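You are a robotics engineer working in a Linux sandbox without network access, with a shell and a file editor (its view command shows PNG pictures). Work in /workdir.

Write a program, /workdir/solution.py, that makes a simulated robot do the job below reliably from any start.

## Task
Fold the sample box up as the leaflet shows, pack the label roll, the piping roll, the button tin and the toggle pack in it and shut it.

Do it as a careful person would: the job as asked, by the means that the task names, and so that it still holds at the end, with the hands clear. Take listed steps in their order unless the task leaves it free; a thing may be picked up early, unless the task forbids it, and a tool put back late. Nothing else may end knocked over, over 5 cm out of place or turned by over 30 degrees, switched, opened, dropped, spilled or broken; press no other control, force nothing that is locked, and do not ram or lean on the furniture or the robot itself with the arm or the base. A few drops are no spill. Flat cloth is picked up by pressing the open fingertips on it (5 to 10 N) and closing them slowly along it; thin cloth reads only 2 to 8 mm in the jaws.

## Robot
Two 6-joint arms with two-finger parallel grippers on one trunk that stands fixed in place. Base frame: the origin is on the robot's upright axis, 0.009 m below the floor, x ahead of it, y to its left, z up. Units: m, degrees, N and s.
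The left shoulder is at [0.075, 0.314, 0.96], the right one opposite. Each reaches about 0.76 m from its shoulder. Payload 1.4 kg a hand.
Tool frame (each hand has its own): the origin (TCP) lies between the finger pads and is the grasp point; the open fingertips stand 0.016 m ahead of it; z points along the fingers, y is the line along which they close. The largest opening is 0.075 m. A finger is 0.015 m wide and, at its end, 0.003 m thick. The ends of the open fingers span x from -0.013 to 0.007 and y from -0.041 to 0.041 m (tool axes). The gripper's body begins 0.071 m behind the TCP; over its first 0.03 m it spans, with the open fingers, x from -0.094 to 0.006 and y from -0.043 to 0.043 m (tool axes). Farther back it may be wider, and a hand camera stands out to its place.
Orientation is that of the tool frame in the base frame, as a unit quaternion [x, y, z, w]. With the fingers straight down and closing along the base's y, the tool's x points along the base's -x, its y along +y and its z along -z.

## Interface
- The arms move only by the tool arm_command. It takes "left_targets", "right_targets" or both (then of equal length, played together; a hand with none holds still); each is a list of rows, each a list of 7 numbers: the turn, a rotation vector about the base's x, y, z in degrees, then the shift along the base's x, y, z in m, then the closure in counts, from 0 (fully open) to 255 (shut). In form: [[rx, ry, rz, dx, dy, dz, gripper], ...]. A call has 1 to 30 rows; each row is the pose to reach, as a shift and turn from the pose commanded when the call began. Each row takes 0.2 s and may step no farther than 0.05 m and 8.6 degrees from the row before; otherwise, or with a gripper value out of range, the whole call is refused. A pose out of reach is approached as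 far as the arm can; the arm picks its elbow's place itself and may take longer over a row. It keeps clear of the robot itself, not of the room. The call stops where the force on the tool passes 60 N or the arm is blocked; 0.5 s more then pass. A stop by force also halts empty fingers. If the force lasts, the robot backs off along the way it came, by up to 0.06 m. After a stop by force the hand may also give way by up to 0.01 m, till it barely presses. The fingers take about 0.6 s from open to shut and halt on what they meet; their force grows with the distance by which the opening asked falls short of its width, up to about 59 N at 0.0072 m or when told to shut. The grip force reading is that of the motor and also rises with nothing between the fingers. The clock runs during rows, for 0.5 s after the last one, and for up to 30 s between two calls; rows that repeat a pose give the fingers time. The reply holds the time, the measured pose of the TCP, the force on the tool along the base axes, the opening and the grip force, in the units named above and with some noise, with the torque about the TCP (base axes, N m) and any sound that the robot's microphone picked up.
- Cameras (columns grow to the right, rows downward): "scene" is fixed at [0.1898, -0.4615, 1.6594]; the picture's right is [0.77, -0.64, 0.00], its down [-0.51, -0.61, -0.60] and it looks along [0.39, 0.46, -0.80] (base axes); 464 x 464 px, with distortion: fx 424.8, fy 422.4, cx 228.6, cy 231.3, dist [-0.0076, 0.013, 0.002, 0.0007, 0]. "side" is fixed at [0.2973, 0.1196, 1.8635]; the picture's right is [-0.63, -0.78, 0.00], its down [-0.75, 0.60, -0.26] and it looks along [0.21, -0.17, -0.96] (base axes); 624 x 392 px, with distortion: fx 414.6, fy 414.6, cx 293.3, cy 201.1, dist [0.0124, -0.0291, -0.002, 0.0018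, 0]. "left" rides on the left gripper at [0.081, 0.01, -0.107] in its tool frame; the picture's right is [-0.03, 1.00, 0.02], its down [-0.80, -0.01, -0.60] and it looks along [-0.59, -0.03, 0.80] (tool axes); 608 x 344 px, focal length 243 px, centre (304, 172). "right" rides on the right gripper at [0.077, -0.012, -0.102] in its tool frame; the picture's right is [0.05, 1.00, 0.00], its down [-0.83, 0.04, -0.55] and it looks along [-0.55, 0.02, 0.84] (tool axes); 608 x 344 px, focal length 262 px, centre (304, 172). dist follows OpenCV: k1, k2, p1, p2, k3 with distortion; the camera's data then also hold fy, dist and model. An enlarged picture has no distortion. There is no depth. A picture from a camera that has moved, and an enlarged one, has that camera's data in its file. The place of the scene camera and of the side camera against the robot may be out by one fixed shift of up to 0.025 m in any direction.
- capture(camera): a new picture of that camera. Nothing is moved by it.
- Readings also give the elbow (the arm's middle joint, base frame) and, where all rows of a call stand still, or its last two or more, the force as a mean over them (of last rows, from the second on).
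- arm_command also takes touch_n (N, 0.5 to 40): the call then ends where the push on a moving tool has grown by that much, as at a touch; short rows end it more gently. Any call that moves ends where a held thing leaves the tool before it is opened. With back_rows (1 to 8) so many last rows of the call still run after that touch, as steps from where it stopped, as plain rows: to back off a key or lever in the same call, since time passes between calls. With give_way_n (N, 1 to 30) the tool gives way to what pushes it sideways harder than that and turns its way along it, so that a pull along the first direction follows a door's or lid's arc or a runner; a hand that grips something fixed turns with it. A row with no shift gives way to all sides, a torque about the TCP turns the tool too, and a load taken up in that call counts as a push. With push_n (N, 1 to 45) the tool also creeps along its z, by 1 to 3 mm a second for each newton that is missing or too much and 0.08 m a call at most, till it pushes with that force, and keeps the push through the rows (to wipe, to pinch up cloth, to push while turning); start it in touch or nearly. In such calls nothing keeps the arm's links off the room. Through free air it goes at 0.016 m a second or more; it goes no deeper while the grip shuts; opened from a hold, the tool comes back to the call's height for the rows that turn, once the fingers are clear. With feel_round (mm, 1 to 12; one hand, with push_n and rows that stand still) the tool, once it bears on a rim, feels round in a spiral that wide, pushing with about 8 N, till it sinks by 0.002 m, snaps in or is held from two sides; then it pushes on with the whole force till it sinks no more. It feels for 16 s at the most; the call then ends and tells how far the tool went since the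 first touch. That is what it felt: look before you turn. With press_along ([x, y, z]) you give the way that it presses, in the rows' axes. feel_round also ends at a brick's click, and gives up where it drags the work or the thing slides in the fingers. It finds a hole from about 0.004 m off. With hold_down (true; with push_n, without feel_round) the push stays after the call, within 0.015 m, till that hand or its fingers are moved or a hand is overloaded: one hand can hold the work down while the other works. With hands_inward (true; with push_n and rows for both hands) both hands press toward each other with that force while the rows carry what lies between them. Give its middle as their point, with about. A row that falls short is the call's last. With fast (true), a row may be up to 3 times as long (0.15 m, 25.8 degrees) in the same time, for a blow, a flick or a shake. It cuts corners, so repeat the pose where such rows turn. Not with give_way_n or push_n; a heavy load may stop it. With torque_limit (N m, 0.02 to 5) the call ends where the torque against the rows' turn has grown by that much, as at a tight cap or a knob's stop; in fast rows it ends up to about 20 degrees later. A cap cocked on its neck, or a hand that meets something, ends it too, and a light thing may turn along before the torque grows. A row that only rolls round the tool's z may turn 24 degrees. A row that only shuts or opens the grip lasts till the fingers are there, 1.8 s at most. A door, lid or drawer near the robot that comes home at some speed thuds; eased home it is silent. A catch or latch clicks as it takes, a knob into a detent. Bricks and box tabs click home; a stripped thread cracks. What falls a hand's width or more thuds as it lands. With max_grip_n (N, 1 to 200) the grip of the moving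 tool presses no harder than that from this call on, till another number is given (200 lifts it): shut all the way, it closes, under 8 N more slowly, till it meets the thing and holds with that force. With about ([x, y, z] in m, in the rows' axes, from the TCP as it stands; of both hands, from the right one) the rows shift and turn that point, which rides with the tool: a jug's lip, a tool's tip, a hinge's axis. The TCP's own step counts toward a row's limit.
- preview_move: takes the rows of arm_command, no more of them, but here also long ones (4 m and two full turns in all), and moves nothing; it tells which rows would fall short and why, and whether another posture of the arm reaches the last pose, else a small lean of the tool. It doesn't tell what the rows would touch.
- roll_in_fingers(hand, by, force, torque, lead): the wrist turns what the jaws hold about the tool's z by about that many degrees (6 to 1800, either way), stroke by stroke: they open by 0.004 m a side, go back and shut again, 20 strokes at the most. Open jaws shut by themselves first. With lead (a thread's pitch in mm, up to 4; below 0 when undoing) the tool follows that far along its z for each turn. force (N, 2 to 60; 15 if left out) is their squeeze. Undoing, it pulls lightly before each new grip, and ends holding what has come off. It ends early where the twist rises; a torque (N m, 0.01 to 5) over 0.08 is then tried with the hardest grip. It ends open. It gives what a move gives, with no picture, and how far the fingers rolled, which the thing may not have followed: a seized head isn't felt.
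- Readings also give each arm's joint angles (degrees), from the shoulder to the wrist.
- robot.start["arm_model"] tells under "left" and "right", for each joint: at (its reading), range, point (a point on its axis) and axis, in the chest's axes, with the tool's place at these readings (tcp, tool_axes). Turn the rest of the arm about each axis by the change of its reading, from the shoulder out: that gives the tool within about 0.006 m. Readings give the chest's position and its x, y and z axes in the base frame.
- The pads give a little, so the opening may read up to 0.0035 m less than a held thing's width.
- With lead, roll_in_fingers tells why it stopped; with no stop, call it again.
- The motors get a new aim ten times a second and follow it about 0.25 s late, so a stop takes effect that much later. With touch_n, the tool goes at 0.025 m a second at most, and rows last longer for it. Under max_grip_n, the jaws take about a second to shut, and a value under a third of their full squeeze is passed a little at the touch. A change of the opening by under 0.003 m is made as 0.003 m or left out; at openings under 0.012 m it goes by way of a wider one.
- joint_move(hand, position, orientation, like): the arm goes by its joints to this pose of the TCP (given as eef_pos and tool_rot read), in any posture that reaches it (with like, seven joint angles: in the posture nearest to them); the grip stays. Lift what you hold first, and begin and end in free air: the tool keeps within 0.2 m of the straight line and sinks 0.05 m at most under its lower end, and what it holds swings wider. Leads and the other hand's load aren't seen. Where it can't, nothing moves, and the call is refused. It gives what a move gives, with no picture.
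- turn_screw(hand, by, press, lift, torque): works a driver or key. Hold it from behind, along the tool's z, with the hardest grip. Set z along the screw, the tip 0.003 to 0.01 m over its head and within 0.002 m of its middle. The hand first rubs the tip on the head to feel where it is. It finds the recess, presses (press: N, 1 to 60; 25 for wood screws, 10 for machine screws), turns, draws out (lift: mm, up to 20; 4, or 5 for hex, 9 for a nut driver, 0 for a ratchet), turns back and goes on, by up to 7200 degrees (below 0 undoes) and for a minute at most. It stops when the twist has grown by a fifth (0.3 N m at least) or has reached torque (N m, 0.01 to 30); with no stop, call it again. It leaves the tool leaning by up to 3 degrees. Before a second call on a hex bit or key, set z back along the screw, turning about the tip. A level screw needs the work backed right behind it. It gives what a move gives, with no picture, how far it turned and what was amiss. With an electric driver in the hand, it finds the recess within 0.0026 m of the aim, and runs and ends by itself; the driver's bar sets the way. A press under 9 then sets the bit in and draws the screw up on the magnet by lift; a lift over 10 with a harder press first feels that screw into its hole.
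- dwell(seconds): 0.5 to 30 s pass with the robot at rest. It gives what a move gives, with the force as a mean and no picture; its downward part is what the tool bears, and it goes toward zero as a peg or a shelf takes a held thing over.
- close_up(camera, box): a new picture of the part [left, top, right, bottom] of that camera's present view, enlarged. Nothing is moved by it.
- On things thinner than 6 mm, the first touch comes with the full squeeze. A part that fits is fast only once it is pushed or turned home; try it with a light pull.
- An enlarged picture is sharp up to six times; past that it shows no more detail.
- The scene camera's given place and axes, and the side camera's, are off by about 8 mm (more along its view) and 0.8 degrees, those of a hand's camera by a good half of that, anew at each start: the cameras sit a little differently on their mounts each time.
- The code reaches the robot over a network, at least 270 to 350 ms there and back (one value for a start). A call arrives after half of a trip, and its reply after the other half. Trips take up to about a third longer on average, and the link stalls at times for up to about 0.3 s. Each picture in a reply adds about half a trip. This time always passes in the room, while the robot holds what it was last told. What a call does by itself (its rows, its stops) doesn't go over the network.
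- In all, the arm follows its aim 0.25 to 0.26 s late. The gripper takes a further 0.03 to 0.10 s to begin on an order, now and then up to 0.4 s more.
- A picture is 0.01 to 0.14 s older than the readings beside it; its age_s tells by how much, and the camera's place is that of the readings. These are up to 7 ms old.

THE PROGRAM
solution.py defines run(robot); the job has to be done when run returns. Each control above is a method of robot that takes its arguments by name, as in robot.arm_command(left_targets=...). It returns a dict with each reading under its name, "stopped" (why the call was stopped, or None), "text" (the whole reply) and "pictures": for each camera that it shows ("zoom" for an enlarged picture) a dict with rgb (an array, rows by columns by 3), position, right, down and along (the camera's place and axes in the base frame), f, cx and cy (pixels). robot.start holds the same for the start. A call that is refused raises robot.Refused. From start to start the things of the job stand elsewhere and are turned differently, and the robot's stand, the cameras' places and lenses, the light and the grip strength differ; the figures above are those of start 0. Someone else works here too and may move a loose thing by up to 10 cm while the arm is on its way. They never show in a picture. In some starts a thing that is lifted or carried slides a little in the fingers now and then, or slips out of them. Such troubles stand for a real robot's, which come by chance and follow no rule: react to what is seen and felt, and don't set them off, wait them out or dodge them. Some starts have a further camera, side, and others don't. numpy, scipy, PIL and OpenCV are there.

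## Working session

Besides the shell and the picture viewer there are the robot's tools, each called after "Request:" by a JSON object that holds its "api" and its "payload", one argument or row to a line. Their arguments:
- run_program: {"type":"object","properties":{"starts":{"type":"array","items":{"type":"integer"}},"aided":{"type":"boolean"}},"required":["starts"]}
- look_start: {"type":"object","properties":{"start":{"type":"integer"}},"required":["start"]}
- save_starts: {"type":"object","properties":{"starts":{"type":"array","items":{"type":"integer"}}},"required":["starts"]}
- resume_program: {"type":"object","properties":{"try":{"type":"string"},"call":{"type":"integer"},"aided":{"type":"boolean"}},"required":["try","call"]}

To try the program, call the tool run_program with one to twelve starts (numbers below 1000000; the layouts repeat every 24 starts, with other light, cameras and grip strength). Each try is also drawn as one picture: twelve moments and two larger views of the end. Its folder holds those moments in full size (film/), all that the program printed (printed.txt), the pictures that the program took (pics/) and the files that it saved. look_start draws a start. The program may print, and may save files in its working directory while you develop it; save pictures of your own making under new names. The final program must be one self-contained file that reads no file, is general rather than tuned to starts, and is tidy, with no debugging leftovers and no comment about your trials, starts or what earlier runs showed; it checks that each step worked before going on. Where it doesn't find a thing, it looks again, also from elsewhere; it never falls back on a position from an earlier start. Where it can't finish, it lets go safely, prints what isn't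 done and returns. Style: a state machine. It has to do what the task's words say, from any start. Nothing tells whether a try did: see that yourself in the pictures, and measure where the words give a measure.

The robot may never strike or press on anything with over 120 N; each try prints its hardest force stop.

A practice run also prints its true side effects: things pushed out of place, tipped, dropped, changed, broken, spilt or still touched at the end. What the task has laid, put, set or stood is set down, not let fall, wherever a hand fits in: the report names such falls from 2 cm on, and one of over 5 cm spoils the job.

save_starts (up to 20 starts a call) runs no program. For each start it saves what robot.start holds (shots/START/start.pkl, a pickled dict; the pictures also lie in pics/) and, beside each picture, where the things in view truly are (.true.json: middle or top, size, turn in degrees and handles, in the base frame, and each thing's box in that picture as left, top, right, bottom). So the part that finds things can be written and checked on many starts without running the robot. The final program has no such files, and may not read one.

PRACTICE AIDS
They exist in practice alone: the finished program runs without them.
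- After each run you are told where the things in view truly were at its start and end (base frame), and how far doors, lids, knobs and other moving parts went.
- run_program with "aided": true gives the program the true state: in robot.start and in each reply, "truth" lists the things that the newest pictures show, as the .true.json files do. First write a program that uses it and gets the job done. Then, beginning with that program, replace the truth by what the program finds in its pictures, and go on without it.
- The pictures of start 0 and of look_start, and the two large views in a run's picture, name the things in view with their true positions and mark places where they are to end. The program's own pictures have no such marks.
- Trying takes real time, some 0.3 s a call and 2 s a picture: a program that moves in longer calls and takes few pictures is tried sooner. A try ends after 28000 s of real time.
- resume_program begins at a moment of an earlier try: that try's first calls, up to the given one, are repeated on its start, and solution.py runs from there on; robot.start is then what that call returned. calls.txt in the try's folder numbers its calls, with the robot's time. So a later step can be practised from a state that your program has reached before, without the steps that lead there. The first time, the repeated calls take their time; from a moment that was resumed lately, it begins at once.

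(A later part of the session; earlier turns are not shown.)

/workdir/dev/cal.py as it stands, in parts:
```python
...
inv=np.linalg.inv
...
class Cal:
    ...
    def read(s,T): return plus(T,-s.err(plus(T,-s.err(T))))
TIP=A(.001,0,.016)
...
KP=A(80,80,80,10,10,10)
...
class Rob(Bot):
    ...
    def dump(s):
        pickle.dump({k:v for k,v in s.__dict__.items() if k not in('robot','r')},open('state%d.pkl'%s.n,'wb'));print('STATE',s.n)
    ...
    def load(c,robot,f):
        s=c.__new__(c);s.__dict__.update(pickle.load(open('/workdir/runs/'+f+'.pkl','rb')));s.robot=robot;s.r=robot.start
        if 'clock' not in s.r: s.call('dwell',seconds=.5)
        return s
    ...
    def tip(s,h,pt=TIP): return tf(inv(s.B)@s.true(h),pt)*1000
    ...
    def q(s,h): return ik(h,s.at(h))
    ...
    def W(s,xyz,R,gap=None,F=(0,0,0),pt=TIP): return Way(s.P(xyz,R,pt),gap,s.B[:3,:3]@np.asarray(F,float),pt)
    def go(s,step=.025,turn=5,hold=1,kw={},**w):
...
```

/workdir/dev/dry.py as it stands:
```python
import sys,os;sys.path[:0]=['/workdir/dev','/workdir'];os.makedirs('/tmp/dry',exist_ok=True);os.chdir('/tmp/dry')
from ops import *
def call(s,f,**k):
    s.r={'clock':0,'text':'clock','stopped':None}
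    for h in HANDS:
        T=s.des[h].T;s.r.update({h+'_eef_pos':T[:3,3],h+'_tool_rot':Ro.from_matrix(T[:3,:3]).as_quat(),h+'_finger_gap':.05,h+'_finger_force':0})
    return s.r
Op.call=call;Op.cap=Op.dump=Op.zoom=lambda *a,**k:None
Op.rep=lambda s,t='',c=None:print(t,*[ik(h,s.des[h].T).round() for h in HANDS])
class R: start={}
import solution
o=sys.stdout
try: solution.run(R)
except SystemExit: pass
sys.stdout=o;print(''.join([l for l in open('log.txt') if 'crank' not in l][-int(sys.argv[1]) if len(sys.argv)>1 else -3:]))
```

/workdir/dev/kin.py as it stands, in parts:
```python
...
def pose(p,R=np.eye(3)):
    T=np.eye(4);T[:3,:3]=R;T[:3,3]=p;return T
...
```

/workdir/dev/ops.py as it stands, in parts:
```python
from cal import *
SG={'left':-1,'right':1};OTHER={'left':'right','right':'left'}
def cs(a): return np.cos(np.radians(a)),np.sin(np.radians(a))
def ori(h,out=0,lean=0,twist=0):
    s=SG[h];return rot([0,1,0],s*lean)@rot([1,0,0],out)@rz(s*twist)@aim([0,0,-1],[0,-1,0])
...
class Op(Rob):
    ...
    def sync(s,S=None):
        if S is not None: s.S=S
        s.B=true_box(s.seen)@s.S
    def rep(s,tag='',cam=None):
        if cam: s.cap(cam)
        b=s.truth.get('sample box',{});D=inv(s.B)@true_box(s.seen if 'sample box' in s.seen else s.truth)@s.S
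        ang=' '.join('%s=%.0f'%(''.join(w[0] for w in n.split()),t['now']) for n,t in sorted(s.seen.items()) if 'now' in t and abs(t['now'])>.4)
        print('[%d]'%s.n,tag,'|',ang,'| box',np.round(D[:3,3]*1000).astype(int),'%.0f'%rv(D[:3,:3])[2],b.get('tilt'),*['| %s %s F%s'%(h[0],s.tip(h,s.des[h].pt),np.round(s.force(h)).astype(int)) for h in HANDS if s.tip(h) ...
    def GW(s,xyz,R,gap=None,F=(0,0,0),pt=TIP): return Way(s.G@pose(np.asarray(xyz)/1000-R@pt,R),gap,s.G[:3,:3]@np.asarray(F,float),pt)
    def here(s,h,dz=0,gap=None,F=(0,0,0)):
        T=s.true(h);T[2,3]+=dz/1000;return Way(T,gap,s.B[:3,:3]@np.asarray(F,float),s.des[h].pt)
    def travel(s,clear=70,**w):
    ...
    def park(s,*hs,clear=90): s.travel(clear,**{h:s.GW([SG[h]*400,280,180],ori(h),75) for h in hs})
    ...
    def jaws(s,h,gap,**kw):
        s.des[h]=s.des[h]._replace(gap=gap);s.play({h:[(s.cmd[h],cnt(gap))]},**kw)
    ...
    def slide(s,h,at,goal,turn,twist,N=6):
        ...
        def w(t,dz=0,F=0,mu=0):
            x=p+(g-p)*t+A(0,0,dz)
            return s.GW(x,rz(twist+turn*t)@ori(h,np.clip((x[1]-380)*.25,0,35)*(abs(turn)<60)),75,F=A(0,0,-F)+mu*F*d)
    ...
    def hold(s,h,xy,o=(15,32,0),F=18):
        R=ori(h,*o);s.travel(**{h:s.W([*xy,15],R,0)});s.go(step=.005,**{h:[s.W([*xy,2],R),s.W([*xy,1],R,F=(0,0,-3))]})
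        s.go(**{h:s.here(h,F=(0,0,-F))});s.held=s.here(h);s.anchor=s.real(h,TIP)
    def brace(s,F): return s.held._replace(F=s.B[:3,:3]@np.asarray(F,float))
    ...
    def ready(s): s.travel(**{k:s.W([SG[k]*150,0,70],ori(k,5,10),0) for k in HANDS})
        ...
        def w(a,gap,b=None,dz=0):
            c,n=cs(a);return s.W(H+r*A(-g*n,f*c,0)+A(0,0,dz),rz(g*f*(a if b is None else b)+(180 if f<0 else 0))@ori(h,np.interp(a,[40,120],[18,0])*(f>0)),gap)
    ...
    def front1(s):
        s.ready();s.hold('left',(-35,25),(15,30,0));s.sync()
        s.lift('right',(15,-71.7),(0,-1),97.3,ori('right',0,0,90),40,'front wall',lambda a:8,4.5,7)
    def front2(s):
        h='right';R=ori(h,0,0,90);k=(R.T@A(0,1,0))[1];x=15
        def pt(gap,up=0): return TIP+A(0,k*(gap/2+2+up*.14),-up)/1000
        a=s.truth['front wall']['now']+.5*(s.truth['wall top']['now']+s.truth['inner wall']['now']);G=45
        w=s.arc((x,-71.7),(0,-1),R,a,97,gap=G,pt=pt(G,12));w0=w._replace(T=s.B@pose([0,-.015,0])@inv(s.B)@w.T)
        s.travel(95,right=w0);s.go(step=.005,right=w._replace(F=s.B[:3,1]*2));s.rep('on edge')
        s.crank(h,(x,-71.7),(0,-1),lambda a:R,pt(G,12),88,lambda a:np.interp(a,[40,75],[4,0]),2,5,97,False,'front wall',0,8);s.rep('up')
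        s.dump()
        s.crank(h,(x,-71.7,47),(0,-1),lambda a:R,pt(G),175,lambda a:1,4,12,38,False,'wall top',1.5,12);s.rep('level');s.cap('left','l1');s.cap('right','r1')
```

View /workdir/v/a.png

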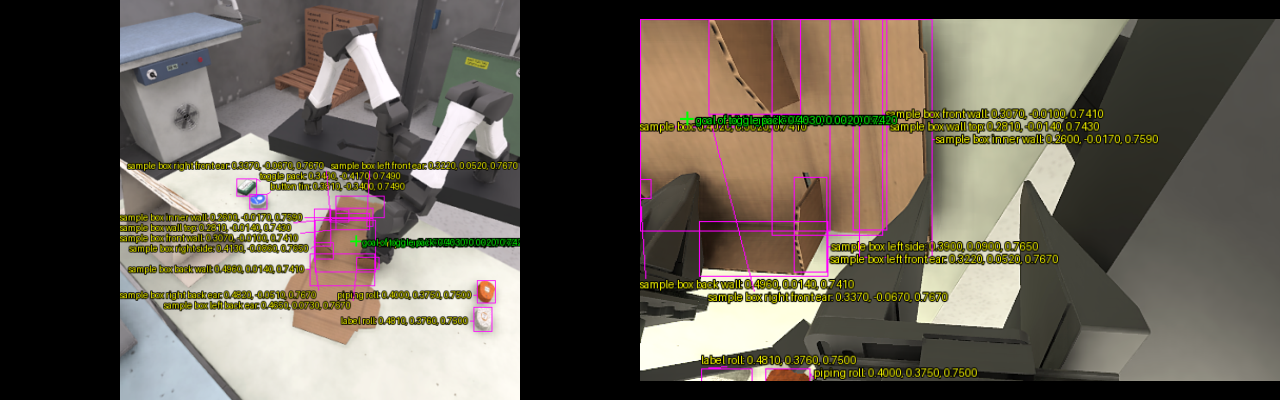

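```bash
cd /workdir && python3 - <<'EOF'
s=open('dev/ops.py').read()
a=s.index("    def front2")
s=s[:a]+'''    def track(s,fmax,gain=.7,chunk=1,tag=None,step=.006,**w):
        "follow the ways, learning the force that it takes"
        if not hasattr(s,'extra'): s.extra={h:np.zeros(3) for h in HANDS}
        n=len(next(iter(w.values())))
        for i in range(0,n,chunk):
            s.go(step=step,**{h:[e._replace(F=e.F+s.extra[h],T=pose((e.F+s.extra[h])*.00025)@e.T) for e in v[i:i+chunk]] for h,v in w.items()})
            for h,v in w.items():
                e=v[i:i+chunk][-1];J=jac(h,s.q(h),e.pt)[:3];K=inv(J@np.diag(1/KP)@J.T)
                d=tf(s.des[h].T,e.pt)-tf(s.at(h),e.pt);F=s.extra[h]+gain*K@d;s.extra[h]=F*min(1,fmax/np.linalg.norm(F))
            if tag: s.rep('%s%d %s'%(tag,i,np.round(tf(inv(s.B)@e.T,e.pt)*1000).astype(int)))
    def front2(s,x=15,up=14):
        h='right';R=ori(h,0,0,90);k=(R.T@A(0,1,0))[1];s.extra={h:np.zeros(3) for h in HANDS}
        def way(a,f,back=0):
            e=lambda a:A(0,-cs(a)[0],cs(a)[1]);n=lambda a:A(0,-cs(a)[1],-cs(a)[0])
            p=A(x,-71.7,0)+46.9*e(a)+6.6*e(a+min(f,90));t=np.clip((a+f-60)/25,0,1)
            p=p+(1-t)*(43.8*e(a+f)+1.5*n(a+f)+A(0,-3,-up))+t*((43.8-up)*e(a+f)+2.5*n(a+f))
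            gap=45 if f<90 else p[1]-1.2+73.2+np.interp(f,[90,105,125],[8,6,0])
            return s.W(p-A(0,back,0),R,gap,pt=TIP+A(0,k*(gap/2+1.2),0)/1000)
        a=s.truth['front wall']['now'];f=s.truth['wall top']['now']+s.truth['inner wall']['now']
        s.travel(80,right=way(a,f,10));s.go(step=.005,right=way(a,f)._replace(F=s.B[:3,1]*2));s.rep('on edge');s.extra[h]=s.B[:3,1]*3
        s.track(12,tag='up',right=[way(t,45) for t in np.linspace(a,90,10)[1:]]);s.dump()
        s.track(14,tag='top',right=[way(90,t) for t in np.arange(60,181,15)]);s.dump()
        s.cap('right','r1');s.jaws(h,0,max_grip_n=20);s.rep('squeezed');print(s.r['right_finger_gap']);s.call('dwell',seconds=4)
        s.go(right=s.here(h));s.jaws(h,40,max_grip_n=200);s.rep('open');s.go(right=s.here(h,70));s.rep('up');s.cap('right','r2')
'''
s=s.replace("""if 'now' in t and abs(t['now'])>.4)
""","""if 'now' in t and abs(t['now']-s.__dict__.setdefault('last',{}).get(n,0))>1.4)
        s.last.update({n:t['now'] for n,t in s.seen.items() if 'now' in t and abs(t['now']-s.last.get(n,0))>1.4})
""")
s=s.replace("if s.tip(h)[2]<175]","if s.tip(h)[2]<175 and not(s.des[h].F[2]<-10 and h==getattr(s,'holder',None))]").replace("s.held=s.here(h);","s.held=s.here(h);s.holder=h;")
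s=s.replace("ori('right',0,0,90),40,'front wall',lambda a:8,4.5,7)","ori('right',0,0,90),36,'front wall',lambda a:6.5,4.5,7)")
open('dev/ops.py','w').write(s)
EOF
cat > solution.py <<'EOF'
import sys;sys.path.insert(0,'/workdir/dev')
from ops import *
def run(robot):
    sys.stdout=open('log.txt','w',1)
    b=Op.load(robot,'028_start2/state157')
    b.ready();b.park('left');b.slide('right',(0,0),(0,455),-6,6);b.dump();b.front1();b.dump();b.sync();b.front2();b.dump()
EOF
python3 dev/dry.py
```

```text
0.05
open [ 26.  37. 117.  -8.  71.  39.] [ 51.  44.  92.  44.  90. -45.]
up [ 26.  37. 117.  -8.  71.  39.] [ 51.  37.  86.  56.  90. -45.]
```

Request:
{"api": "resume_program", "payload": {
  "try": "028_start2",
  "call": 157,
  "aided": true
}}

```text
start 2: the program ran to its end; ended at 531 s after 46 calls; force stops 0; side effects: trim box inner is still touched; trim box left side is still touched; trim piping was dropped, not set down; picture: runs/029_start2/film.png
truly, at the start (base frame, m): sample box middle [0.395, -0.072, 0.741], turned -75.0 degrees; label roll middle [0.477, 0.178, 0.75]; sample box inside top [0.397, -0.071, 0.742], turned -75.0 degrees; piping roll middle [0.305, 0.258, 0.75]; button tin middle [0.242, -0.261, 0.749], turned 76.0 degrees; toggle pack middle [0.202, -0.356, 0.749], turned -4.0 degrees; sample box right front ear middle [0.33, -0.203, 0.741], turned to -0.0 degrees (shut 90.0, open 0.0); sample box right side middle [0.424, -0.178, 0.741], turned to 0.0 degrees (shut 90.0, open 0.0); sample box wall top middle [0.277, -0.103, 0.741], turned to -0.0 degrees (shut 90.0, open 0.0); sample box inner wall middle [0.252, -0.11, 0.741], turned to 0.0 degrees (shut 90.0, open 0.0); sample box front wall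 middle [0.303, -0.096, 0.741], turned to -0.0 degrees (shut 90.0, open 0.0); sample box left front ear middle [0.273, 0.01, 0.741], turned to -0.0 degrees (shut 90.0, open 0.0); sample box left side middle [0.367, 0.035, 0.741], turned to 0.0 degrees (shut 90.0, open 0.0); sample box right back ear middle [0.515, -0.153, 0.741], turned to 0.0 degrees (shut 90.0, open 0.0); sample box left back ear middle [0.459, 0.059, 0.741], turned to 0.0 degrees (shut 90.0, open 0.0); sample box back wall middle [0.487, -0.047, 0.741], turned to -0.0 degrees (shut 90.0, open 0.0)
truly, at the end (base frame, m): sample box middle [0.439, 0.013, 0.741], turned -89.0 degrees; label roll middle [0.481, 0.376, 0.75]; sample box inside top [0.441, 0.013, 0.742], turned -89.0 degrees; piping roll middle [0.4, 0.375, 0.75]; button tin middle [0.381, -0.34, 0.749], turned 63.0 degrees; toggle pack middle [0.34, -0.417, 0.749], turned 0.0 degrees; sample box wall top middle [0.372, 0.011, 0.788], turned to 88.1 degrees (shut 90.0, open 0.0); sample box inner wall middle [0.398, 0.012, 0.786], turned to 6.7 degrees (shut 90.0, open 0.0); sample box front wall middle [0.368, 0.011, 0.765], turned to 91.1 degrees (shut 90.0, open 0.0); sample box left side middle [0.437, 0.099, 0.765], turned to 91.1 degrees (shut 90.0, open 0.0); sample box right front ear middle [0.379, -0.047, 0.764], turned to 104.5 degrees (shut 90.0, open 0.0); sample box left back ear middle [0.516, 0.076, 0.764], turned to 66.7 degrees (shut 90.0, open 0.0); sample box back wall middle [0.534, 0.015, 0.741], turned to 0.0 degrees (shut 90.0, open 0.0); sample box left front ear middle [0.381, 0.071, 0.764], turned to 113.1 degrees (shut 90.0, open 0.0); sample box right side middle [0.441, -0.074, 0.765], turned to 90.2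 degrees (shut 90.0, open 0.0); sample box right back ear middle [0.513, -0.046, 0.764], turned to 80.8 degrees (shut 90.0, open 0.0)
truly, parts that move: sample box right front ear turns from 90 (shut) to 0 (open) degrees: -0 at the start, -9.7 to 136.9 on the way, 104.5 at the end; sample box right side turns from 90 (shut) to 0 (open) degrees: 0 at the start, 0 to 91.8 on the way, 90.2 at the end; sample box wall top turns from 90 (shut) to 0 (open) degrees: -0 at the start, -0 to 88.1 on the way, 88.1 at the end; sample box inner wall turns from 90 (shut) to 0 (open) degrees: 0 at the start, -1.1 to 16.7 on the way, 6.7 at the end; sample box front wall turns from 90 (shut) to 0 (open) degrees: -0 at the start, -0 to 91.5 on the way, 91.1 at the end; sample box left front ear turns from 90 (shut) to 0 (open) degrees: -0 at the start, -1.2 to 137 on the way, 113.1 at the end; sample box left side turns from 90 (shut) to 0 (open) degrees: 0 at the start, 0 to 91.9 on the way, 91.1 at the end; sample box right back ear turns from 90 (shut) to 0 (open) degrees: 0 at the start, -9.7 to 138.9 on the way, 80.8 at the end
```

```bash
cd /workdir && cat $(./last)/log.txt | cut -c1-250
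```

```text
slid [ -1.  438.4   0. ] 2.3215737695455108
STATE 164
[170] at edge | lbe=81 lfe=80 ls=84 rbe=81 rfe=80 rs=84 | box [0 0 0] 0 0 | r [  16.  -166.1   -0.2] F[ 0  6 -3]
  crank 7/4 r93 f7,2.1 | 13/7 r93 f6,3.4 | 19/10 r93 f6,3.8 | 25/12 r92 f5,3.9 | 31/14 r92 f7,2.4 | 38/14 r89 f6,2.7
[179] released | wt=11 | box [-1  1  0] 0 0 | r [  16.7 -143.1   83.9] F[ 0  0 -1]
STATE 179
[181] on edge |  | box [0 0 0] 0 0 | r [  24.2 -183.6   -0.2] F[-1  5 -7]
[182] up0 [  15 -151   35] | fw=8 iw=9 wt=26 | box [0 0 0] 0 0 | r [  19.2 -156.6   33.9] F[ 0  4 -1]
[183] up1 [  15 -140   47] | fw=12 iw=13 wt=39 | box [0 0 0] 0 0 | r [  19.1 -142.    49. ] F[-1  4 -2]
[184] up2 [  15 -126   58] | wt=62 | box [0 0 0] 0 0 | r [  19.4 -122.3   55.1] F[-1  3  1]
[185] up3 [  15 -113   66] | fw=25 iw=11 | box [0 0 0] 0 0 | r [  18.5 -108.6   65.5] F[-2  2  2]
[186] up4 [  15 -101   72] | fw=34 iw=9 | box [0 0 0] 0 0 | r [ 18.3 -99.6  71.6] F[-2  2  3]
[187] up5 [ 15 -88  76] | fw=47 wt=61 | box [0 0 0] 0 0 | r [ 15.3 -84.5  78.7] F[-2  2  2]
[188] up6 [ 15 -75  78] | fw=57 lfe=82 ls=82 rfe=82 rs=82 | box [0 0 0] 0 0 | r [ 14.8 -71.2  79.8] F[-2  2  1]
  # 189 None ['the right forearm leant on something, up to 5 N']
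[189] up7 [ 15 -61  77] | fw=62 wt=59 | box [-1  0  0] 0 0 | r [ 14.3 -64.3  80.9] F[-2  2  0]
  # 190 None ['the right forearm leant on something, up to 10 N']
[190] up8 [ 15 -48  74] |  | box [-1  0  0] 0 0 | r [ 13.8 -61.6  80.5] F[-1  5 -8]
STATE 190
  # 191 None ['the right forearm leant on something, up to 15 N']
[191] top0 [ 15 -41  67] | fw=67 lfe=85 rfe=85 wt=62 | box [-1  0  0] 0 0 | r [ 12.  -54.3  77.4] F[  0   7 -14]
  # 192 None ['the right forearm leant on something, up to 21 N']
[192] top1 [ 15 -37  59] | fw=75 lbe=74 lfe=86 ls=80 rfe=86 wt=64 | box [-4 -1  0] -1 0 | r [  8.2 -42.9  72. ] F[  1  10 -20]
  # 193 None ['the right forearm leant on something, up to 27 N']
[193] top2 [ 15 -35  49] | fw=82 lbe=69 lfe=95 rfe=92 | box [-7 -1  0] -1 0 | r [  5.7 -34.2  67.4] F[  1  12 -25]
  # 194 None ['the right forearm leant on something, up to 29 N']
[194] top3 [ 15 -36  42] | iw=11 | box [-8 -1  0] -2 0 | r [  4.9 -33.7  65.2] F[  2  11 -28]
  # 195 stopped in row 3 (right hand): the arm was blocked (forearm on the other arm); the command ['the right forearm leant on something, up to 32 N', 'hardest press of base, trunk or arm so far: 31 N']
[195] top4 [ 15 -38  34] | iw=13 lbe=68 lfe=98 | box [-8 -1  0] -2 0 | r [  3.3 -34.1  67. ] F[ 0 -1  4]
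  # 196 None ['the right forearm leant on something, up to 18 N', 'hardest press of base, trunk or arm so far: 31 N']
[196] top5 [ 15 -42  28] | fw=92 iw=17 lfe=111 ls=84 rfe=103 rs=85 wt=67 | box [-11   0   0] -2 0 | r [  2.8 -23.6  52.2] F[  1   7 -21]
  # 197 None ['hardest press of base, trunk or arm so far: 31 N']
[197] top6 [ 15 -48  22] | iw=14 wt=71 | box [-11   0   0] -2 0 | r [  4.  -31.7  49.3] F[  1   6 -23]
  # 198 None ['the right forearm leant on something, up to 4 N', 'hardest press of base, trunk or arm so far: 31 N']
[198] top7 [ 15 -55  19] | iw=12 ls=86 rs=87 wt=76 | box [-11   0   0] -2 0 | r [  4.  -38.7  47.3] F[  1   5 -23]
  # 199 None ['hardest press of base, trunk or arm so far: 31 N']
[199] top8 [ 15 -63  17] | iw=9 lfe=112 ls=88 rs=88 wt=81 | box [-11   0   0] -2 0 | r [  4.1 -47.   45.2] F[  1   4 -24]
STATE 199
  # 201 None ['the right forearm leant on something, up to 5 N', 'hardest press of base, trunk or arm so far: 31 N']
[201] squeezed | iw=7 rfe=104 wt=85 | box [-11   0   0] -1 0 | r [  4.6 -51.9  43.2] F[  1   4 -23]
0.0
  # 203 None ['right hand out of reach, approached as far as the arm can: row 4 (row 4: the arm would meet the other arm; short by 0.003 m and 0.0 degrees)', 'hardest press of base, trunk or arm so far: 31 N']
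```

```bash
cd /workdir
python3 - <<'EOF'
s=open('dev/ops.py').read()
s=s.replace("    def rep(s,tag","""    def clash(s,tag=''):
        a={h+'_targets':[[*map(float,rv(T[:3,:3]@s.cmd[h][:3,:3].T)),*map(float,T[:3,3]-s.cmd[h][:3,3]+A(0,SG[h]*d,0)),0.] for d in np.arange(0,.05,.005)] for h in HANDS for T in [s.at(h)]}
        t=s.robot.preview_move(**a)['text'];s.n+=1;m=re.search(r'row (\\d+)',t);print('   clear',tag,m and 10*(int(m[1])-1),m and 'other arm' in t)
    def rep(s,tag""").replace("from cal import *","from cal import *\nimport re")
s=s.replace("def front2(s,x=15,up=14):","def front2(s,x=40,up=11):")
s=s.replace("""            gap=45 if f<90 else""","""            gap=np.interp(a,[30,70],[0,45]) if f<90 else""")
s=s.replace("return s.W(p-A(0,back,0),R,gap,","l=np.interp(a,[15,45],[20,0]);return s.W(np.maximum(p-A(0,back-up*cs(l)[1],0),A(-999,-999,0)),rot([1,0,0],l)@R,gap,")
s=s.replace("right=[way(t,45) for t in np.linspace(a,90,10)[1:]]);s.dump()","right=[way(t,22) for t in np.linspace(a,90,10)[1:]]+[way(92,25)]);s.clash();s.dump()")
s=s.replace("np.arange(60,181,15)]);s.dump()","np.arange(45,181,15)]);s.clash();s.dump()")
open('dev/ops.py','w').write(s)
EOF
cat > solution.py <<'EOF'
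import sys;sys.path.insert(0,'/workdir/dev')
from ops import *
def run(robot):
    sys.stdout=open('log.txt','w',1)
    b=Op.load(robot,'029_start2/state179')
    b.go(right=b.here('right',10));b.travel(right=b.W([80,-140,90],ori('right',0,0,90)));b.hold('left',(-25,20),(0,40,0),15);b.sync();b.dump();b.front2();b.dump()
EOF
sed -i 's/Op.cap=Op.dump/Op.cap=Op.clash=Op.dump/' dev/dry.py; python3 dev/dry.py
```

```text
0.05
open [19. 54. 89. 16. 50. 27.] [ 45.  48.  86.  46.  90. -48.]
up [19. 54. 89. 16. 50. 27.] [ 45.  41.  80.  58.  90. -49.]
```

Request:
{"api": "resume_program", "payload": {
  "try": "029_start2",
  "call": 179,
  "aided": true
}}

```text
start 2: the program ran to its end; ended at 552 s after 36 calls; force stops 0; side effects: trim box left back ear is still touched; trim piping was dropped, not set down; picture: runs/030_start2/film.png
truly, at the start (base frame, m): sample box middle [0.395, -0.072, 0.741], turned -75.0 degrees; label roll middle [0.477, 0.178, 0.75]; sample box inside top [0.397, -0.071, 0.742], turned -75.0 degrees; piping roll middle [0.305, 0.258, 0.75]; button tin middle [0.242, -0.261, 0.749], turned 76.0 degrees; toggle pack middle [0.202, -0.356, 0.749], turned -4.0 degrees; sample box right front ear middle [0.33, -0.203, 0.741], turned to -0.0 degrees (shut 90.0, open 0.0); sample box right side middle [0.424, -0.178, 0.741], turned to 0.0 degrees (shut 90.0, open 0.0); sample box wall top middle [0.277, -0.103, 0.741], turned to -0.0 degrees (shut 90.0, open 0.0); sample box inner wall middle [0.252, -0.11, 0.741], turned to 0.0 degrees (shut 90.0, open 0.0); sample box front wall middle [0.303, -0.096, 0.741], turned to -0.0 degrees (shut 90.0, open 0.0); sample box left front ear middle [0.273, 0.01, 0.741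], turned to -0.0 degrees (shut 90.0, open 0.0); sample box left side middle [0.367, 0.035, 0.741], turned to 0.0 degrees (shut 90.0, open 0.0); sample box right back ear middle [0.515, -0.153, 0.741], turned to 0.0 degrees (shut 90.0, open 0.0); sample box left back ear middle [0.459, 0.059, 0.741], turned to 0.0 degrees (shut 90.0, open 0.0); sample box back wall middle [0.487, -0.047, 0.741], turned to -0.0 degrees (shut 90.0, open 0.0)
truly, at the end (base frame, m): sample box middle [0.453, 0.002, 0.741], turned -86.0 degrees; label roll middle [0.481, 0.376, 0.75]; sample box inside top [0.455, 0.002, 0.742], turned -86.0 degrees; piping roll middle [0.4, 0.375, 0.75]; button tin middle [0.381, -0.34, 0.749], turned 63.0 degrees; toggle pack middle [0.34, -0.417, 0.749], turned 0.0 degrees; sample box left side middle [0.448, 0.087, 0.765], turned to 91.5 degrees (shut 90.0, open 0.0); sample box left back ear middle [0.53, 0.07, 0.764], turned to 61.9 degrees (shut 90.0, open 0.0); sample box inner wall middle [0.374, -0.004, 0.798], turned to 34.5 degrees (shut 90.0, open 0.0); sample box back wall middle [0.548, 0.008, 0.741], turned to 0.0 degrees (shut 90.0, open 0.0); sample box left front ear middle [0.381, 0.054, 0.764], turned to 88.5 degrees (shut 90.0, open 0.0); sample box wall top middle [0.354, -0.005, 0.781], turned to 56.6 degrees (shut 90.0, open 0.0); sample box right front ear middle [0.386, -0.062, 0.767], turned to 84.2 degrees (shut 90.0, open 0.0); sample box right back ear middle [0.53, -0.055, 0.766], turned to 80.6 degrees (shut 90.0, open 0.0); sample box front wall middle [0.367, -0.004, 0.76], turned to 52.0 degrees (shut 90.0, open 0.0); sample box right side middle [0.459, -0.086, 0.765], turned to 86.0 degrees (shut 90.0, open 0.0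)
truly, parts that move: sample box right front ear turns from 90 (shut) to 0 (open) degrees: -0 at the start, -0 to 98.2 on the way, 84.2 at the end; sample box right side turns from 90 (shut) to 0 (open) degrees: 0 at the start, 0 to 90.4 on the way, 86 at the end; sample box wall top turns from 90 (shut) to 0 (open) degrees: -0 at the start, -0 to 99 on the way, 56.6 at the end; sample box inner wall turns from 90 (shut) to 0 (open) degrees: 0 at the start, -1.1 to 61.2 on the way, 34.5 at the end; sample box front wall turns from 90 (shut) to 0 (open) degrees: -0 at the start, -0.5 to 90.7 on the way, 52 at the end; sample box left front ear turns from 90 (shut) to 0 (open) degrees: -0 at the start, -0 to 90.2 on the way, 88.5 at the end; sample box left side turns from 90 (shut) to 0 (open) degrees: 0 at the start, 0 to 92 on the way, 91.5 at the end; sample box right back ear turns from 90 (shut) to 0 (open) degrees: 0 at the start, 0 to 81.1 on the way, 80.6 at the end
```

```bash
cd /workdir && cat $(./last)/log.txt | cut -c1-250
```

```text
STATE 184
[186] on edge | bw=7 lbe=63 ls=89 | box [0 0 0] -0 7 | r [  38.8 -164.2    1.5] F[0 1 1]
[187] up0 [  40 -161   22] | fw=4 iw=3 wt=17 | box [0 0 2] 0 8 | r [  38.8 -156.9   22.5] F[0 2 0]
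[188] up1 [  40 -154   37] | fw=11 iw=6 wt=22 | box [0 0 2] 0 8 | r [  39.3 -148.6   38.2] F[0 1 0]
[189] up2 [  40 -146   51] | fw=15 iw=8 wt=25 | box [0 0 2] 0 8 | r [  39.3 -144.3   50.5] F[0 1 1]
[190] up3 [  40 -135   63] | fw=22 iw=10 wt=27 | box [0 1 2] 0 8 | r [  40.1 -135.4   62.8] F[0 1 2]
[191] up4 [  40 -120   72] | fw=34 lbe=60 ls=87 | box [0 1 2] 0 8 | r [  40.2 -120.7   73.5] F[0 1 1]
[192] up5 [  40 -104   79] | fw=46 lbe=58 lfe=85 | box [0 1 1] 0 7 | r [  40.9 -103.1   79.8] F[0 1 1]
[193] up6 [ 40 -89  84] | fw=56 lbe=57 lfe=86 rfe=82 rs=82 wt=26 | box [0 1 0] 0 6 | r [ 40.8 -90.3  82.6] F[0 1 1]
[194] up7 [ 40 -74  85] | fw=69 iw=6 rfe=85 wt=22 | box [0 1 0] 0 6 | r [ 40.9 -75.3  85.6] F[0 2 1]
[195] up8 [ 40 -59  84] | fw=82 lfe=89 rfe=88 | box [0 1 0] 0 6 | r [ 41.  -58.5  85.5] F[0 2 1]
[196] up9 [ 40 -54  83] | fw=86 ls=89 | box [0 1 0] 0 6 | r [ 40.8 -54.1  84.2] F[0 2 1]
   clear  None None
STATE 197
[198] top0 [ 40 -46  77] | fw=91 rfe=92 | box [ 0  1 -1] 0 6 | r [ 40.7 -47.   81.1] F[0 2 0]
[199] top1 [ 40 -39  69] | bw=5 iw=10 lbe=55 rfe=94 wt=33 | box [ 1  1 -2] 1 5 | r [ 40.8 -41.9  73.7] F[ 0  3 -3]
[200] top2 [ 40 -34  60] | bw=3 ls=91 rfe=98 wt=53 | box [ 1  2 -5] 1 3 | r [ 40.7 -37.1  60.6] F[ 0  4 -4]
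[201] top3 [ 40 -32  49] | bw=0 lbe=57 wt=61 | box [ 0 10 -8] 3 0 | r [ 41.2 -28.1  51.3] F[-1  3 -3]
[202] top4 [ 40 -33  41] | iw=13 rs=85 wt=69 | box [ 0 10 -8] 3 0 | r [ 39.8 -27.5  46.4] F[-1  3 -6]
[203] top5 [ 40 -35  33] | iw=23 rfe=96 rs=87 wt=75 | box [ 0 10 -8] 3 0 | r [ 40.4 -27.9  39.2] F[-1  3 -7]
[204] top6 [ 40 -40  25] | iw=26 rfe=92 rs=90 wt=98 | box [-1 10 -8] 3 0 | r [ 38.9 -30.9  26.4] F[-1  2 -9]
  # 205 stopped in row 3 (right hand): the held thing left the tool; the commanded pose is now the []
[205] top7 [ 40 -47  20] | iw=28 rfe=90 | box [-1 10 -8] 3 0 | r [ 38.8 -33.1  28. ] F[1 0 0]
[206] top8 [ 40 -54  16] | iw=48 lbe=62 | box [ 1 14 -8] 1 0 | r [ 36.6 -39.8  24.2] F[ -1   1 -12]
[207] top9 [ 40 -63  14] | fw=89 iw=61 | box [ 1 14 -8] 1 0 | r [ 36.8 -47.   23.3] F[ -1   0 -15]
   clear  40 True
STATE 208
[210] squeezed |  | box [ 1 14 -8] 1 0 | r [ 36.7 -47.   23.4] F[ -1   0 -14]
0.0141
[213] open | fw=85 iw=43 wt=82 | box [ 1 14 -8] 1 0 | r [ 37.9 -42.   28.9] F[ 0  0 -1]
[214] up | fw=52 iw=34 rfe=84 rs=86 wt=57 | box [ 1 14 -8] 1 0 | r [ 36.9 -40.4 100.9] F[0 0 0]
STATE 215
```

```bash
cd /workdir && ls && wc -l dev/*.py
```

```text
dev
last
mont.py
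pics
runs
shots
solution.py
start0
v
   87 dev/bot.py
   95 dev/cal.py
   15 dev/dry.py
   99 dev/flat.py
   58 dev/kin.py
  150 dev/ops.py
   21 dev/top.py
  525 total
```

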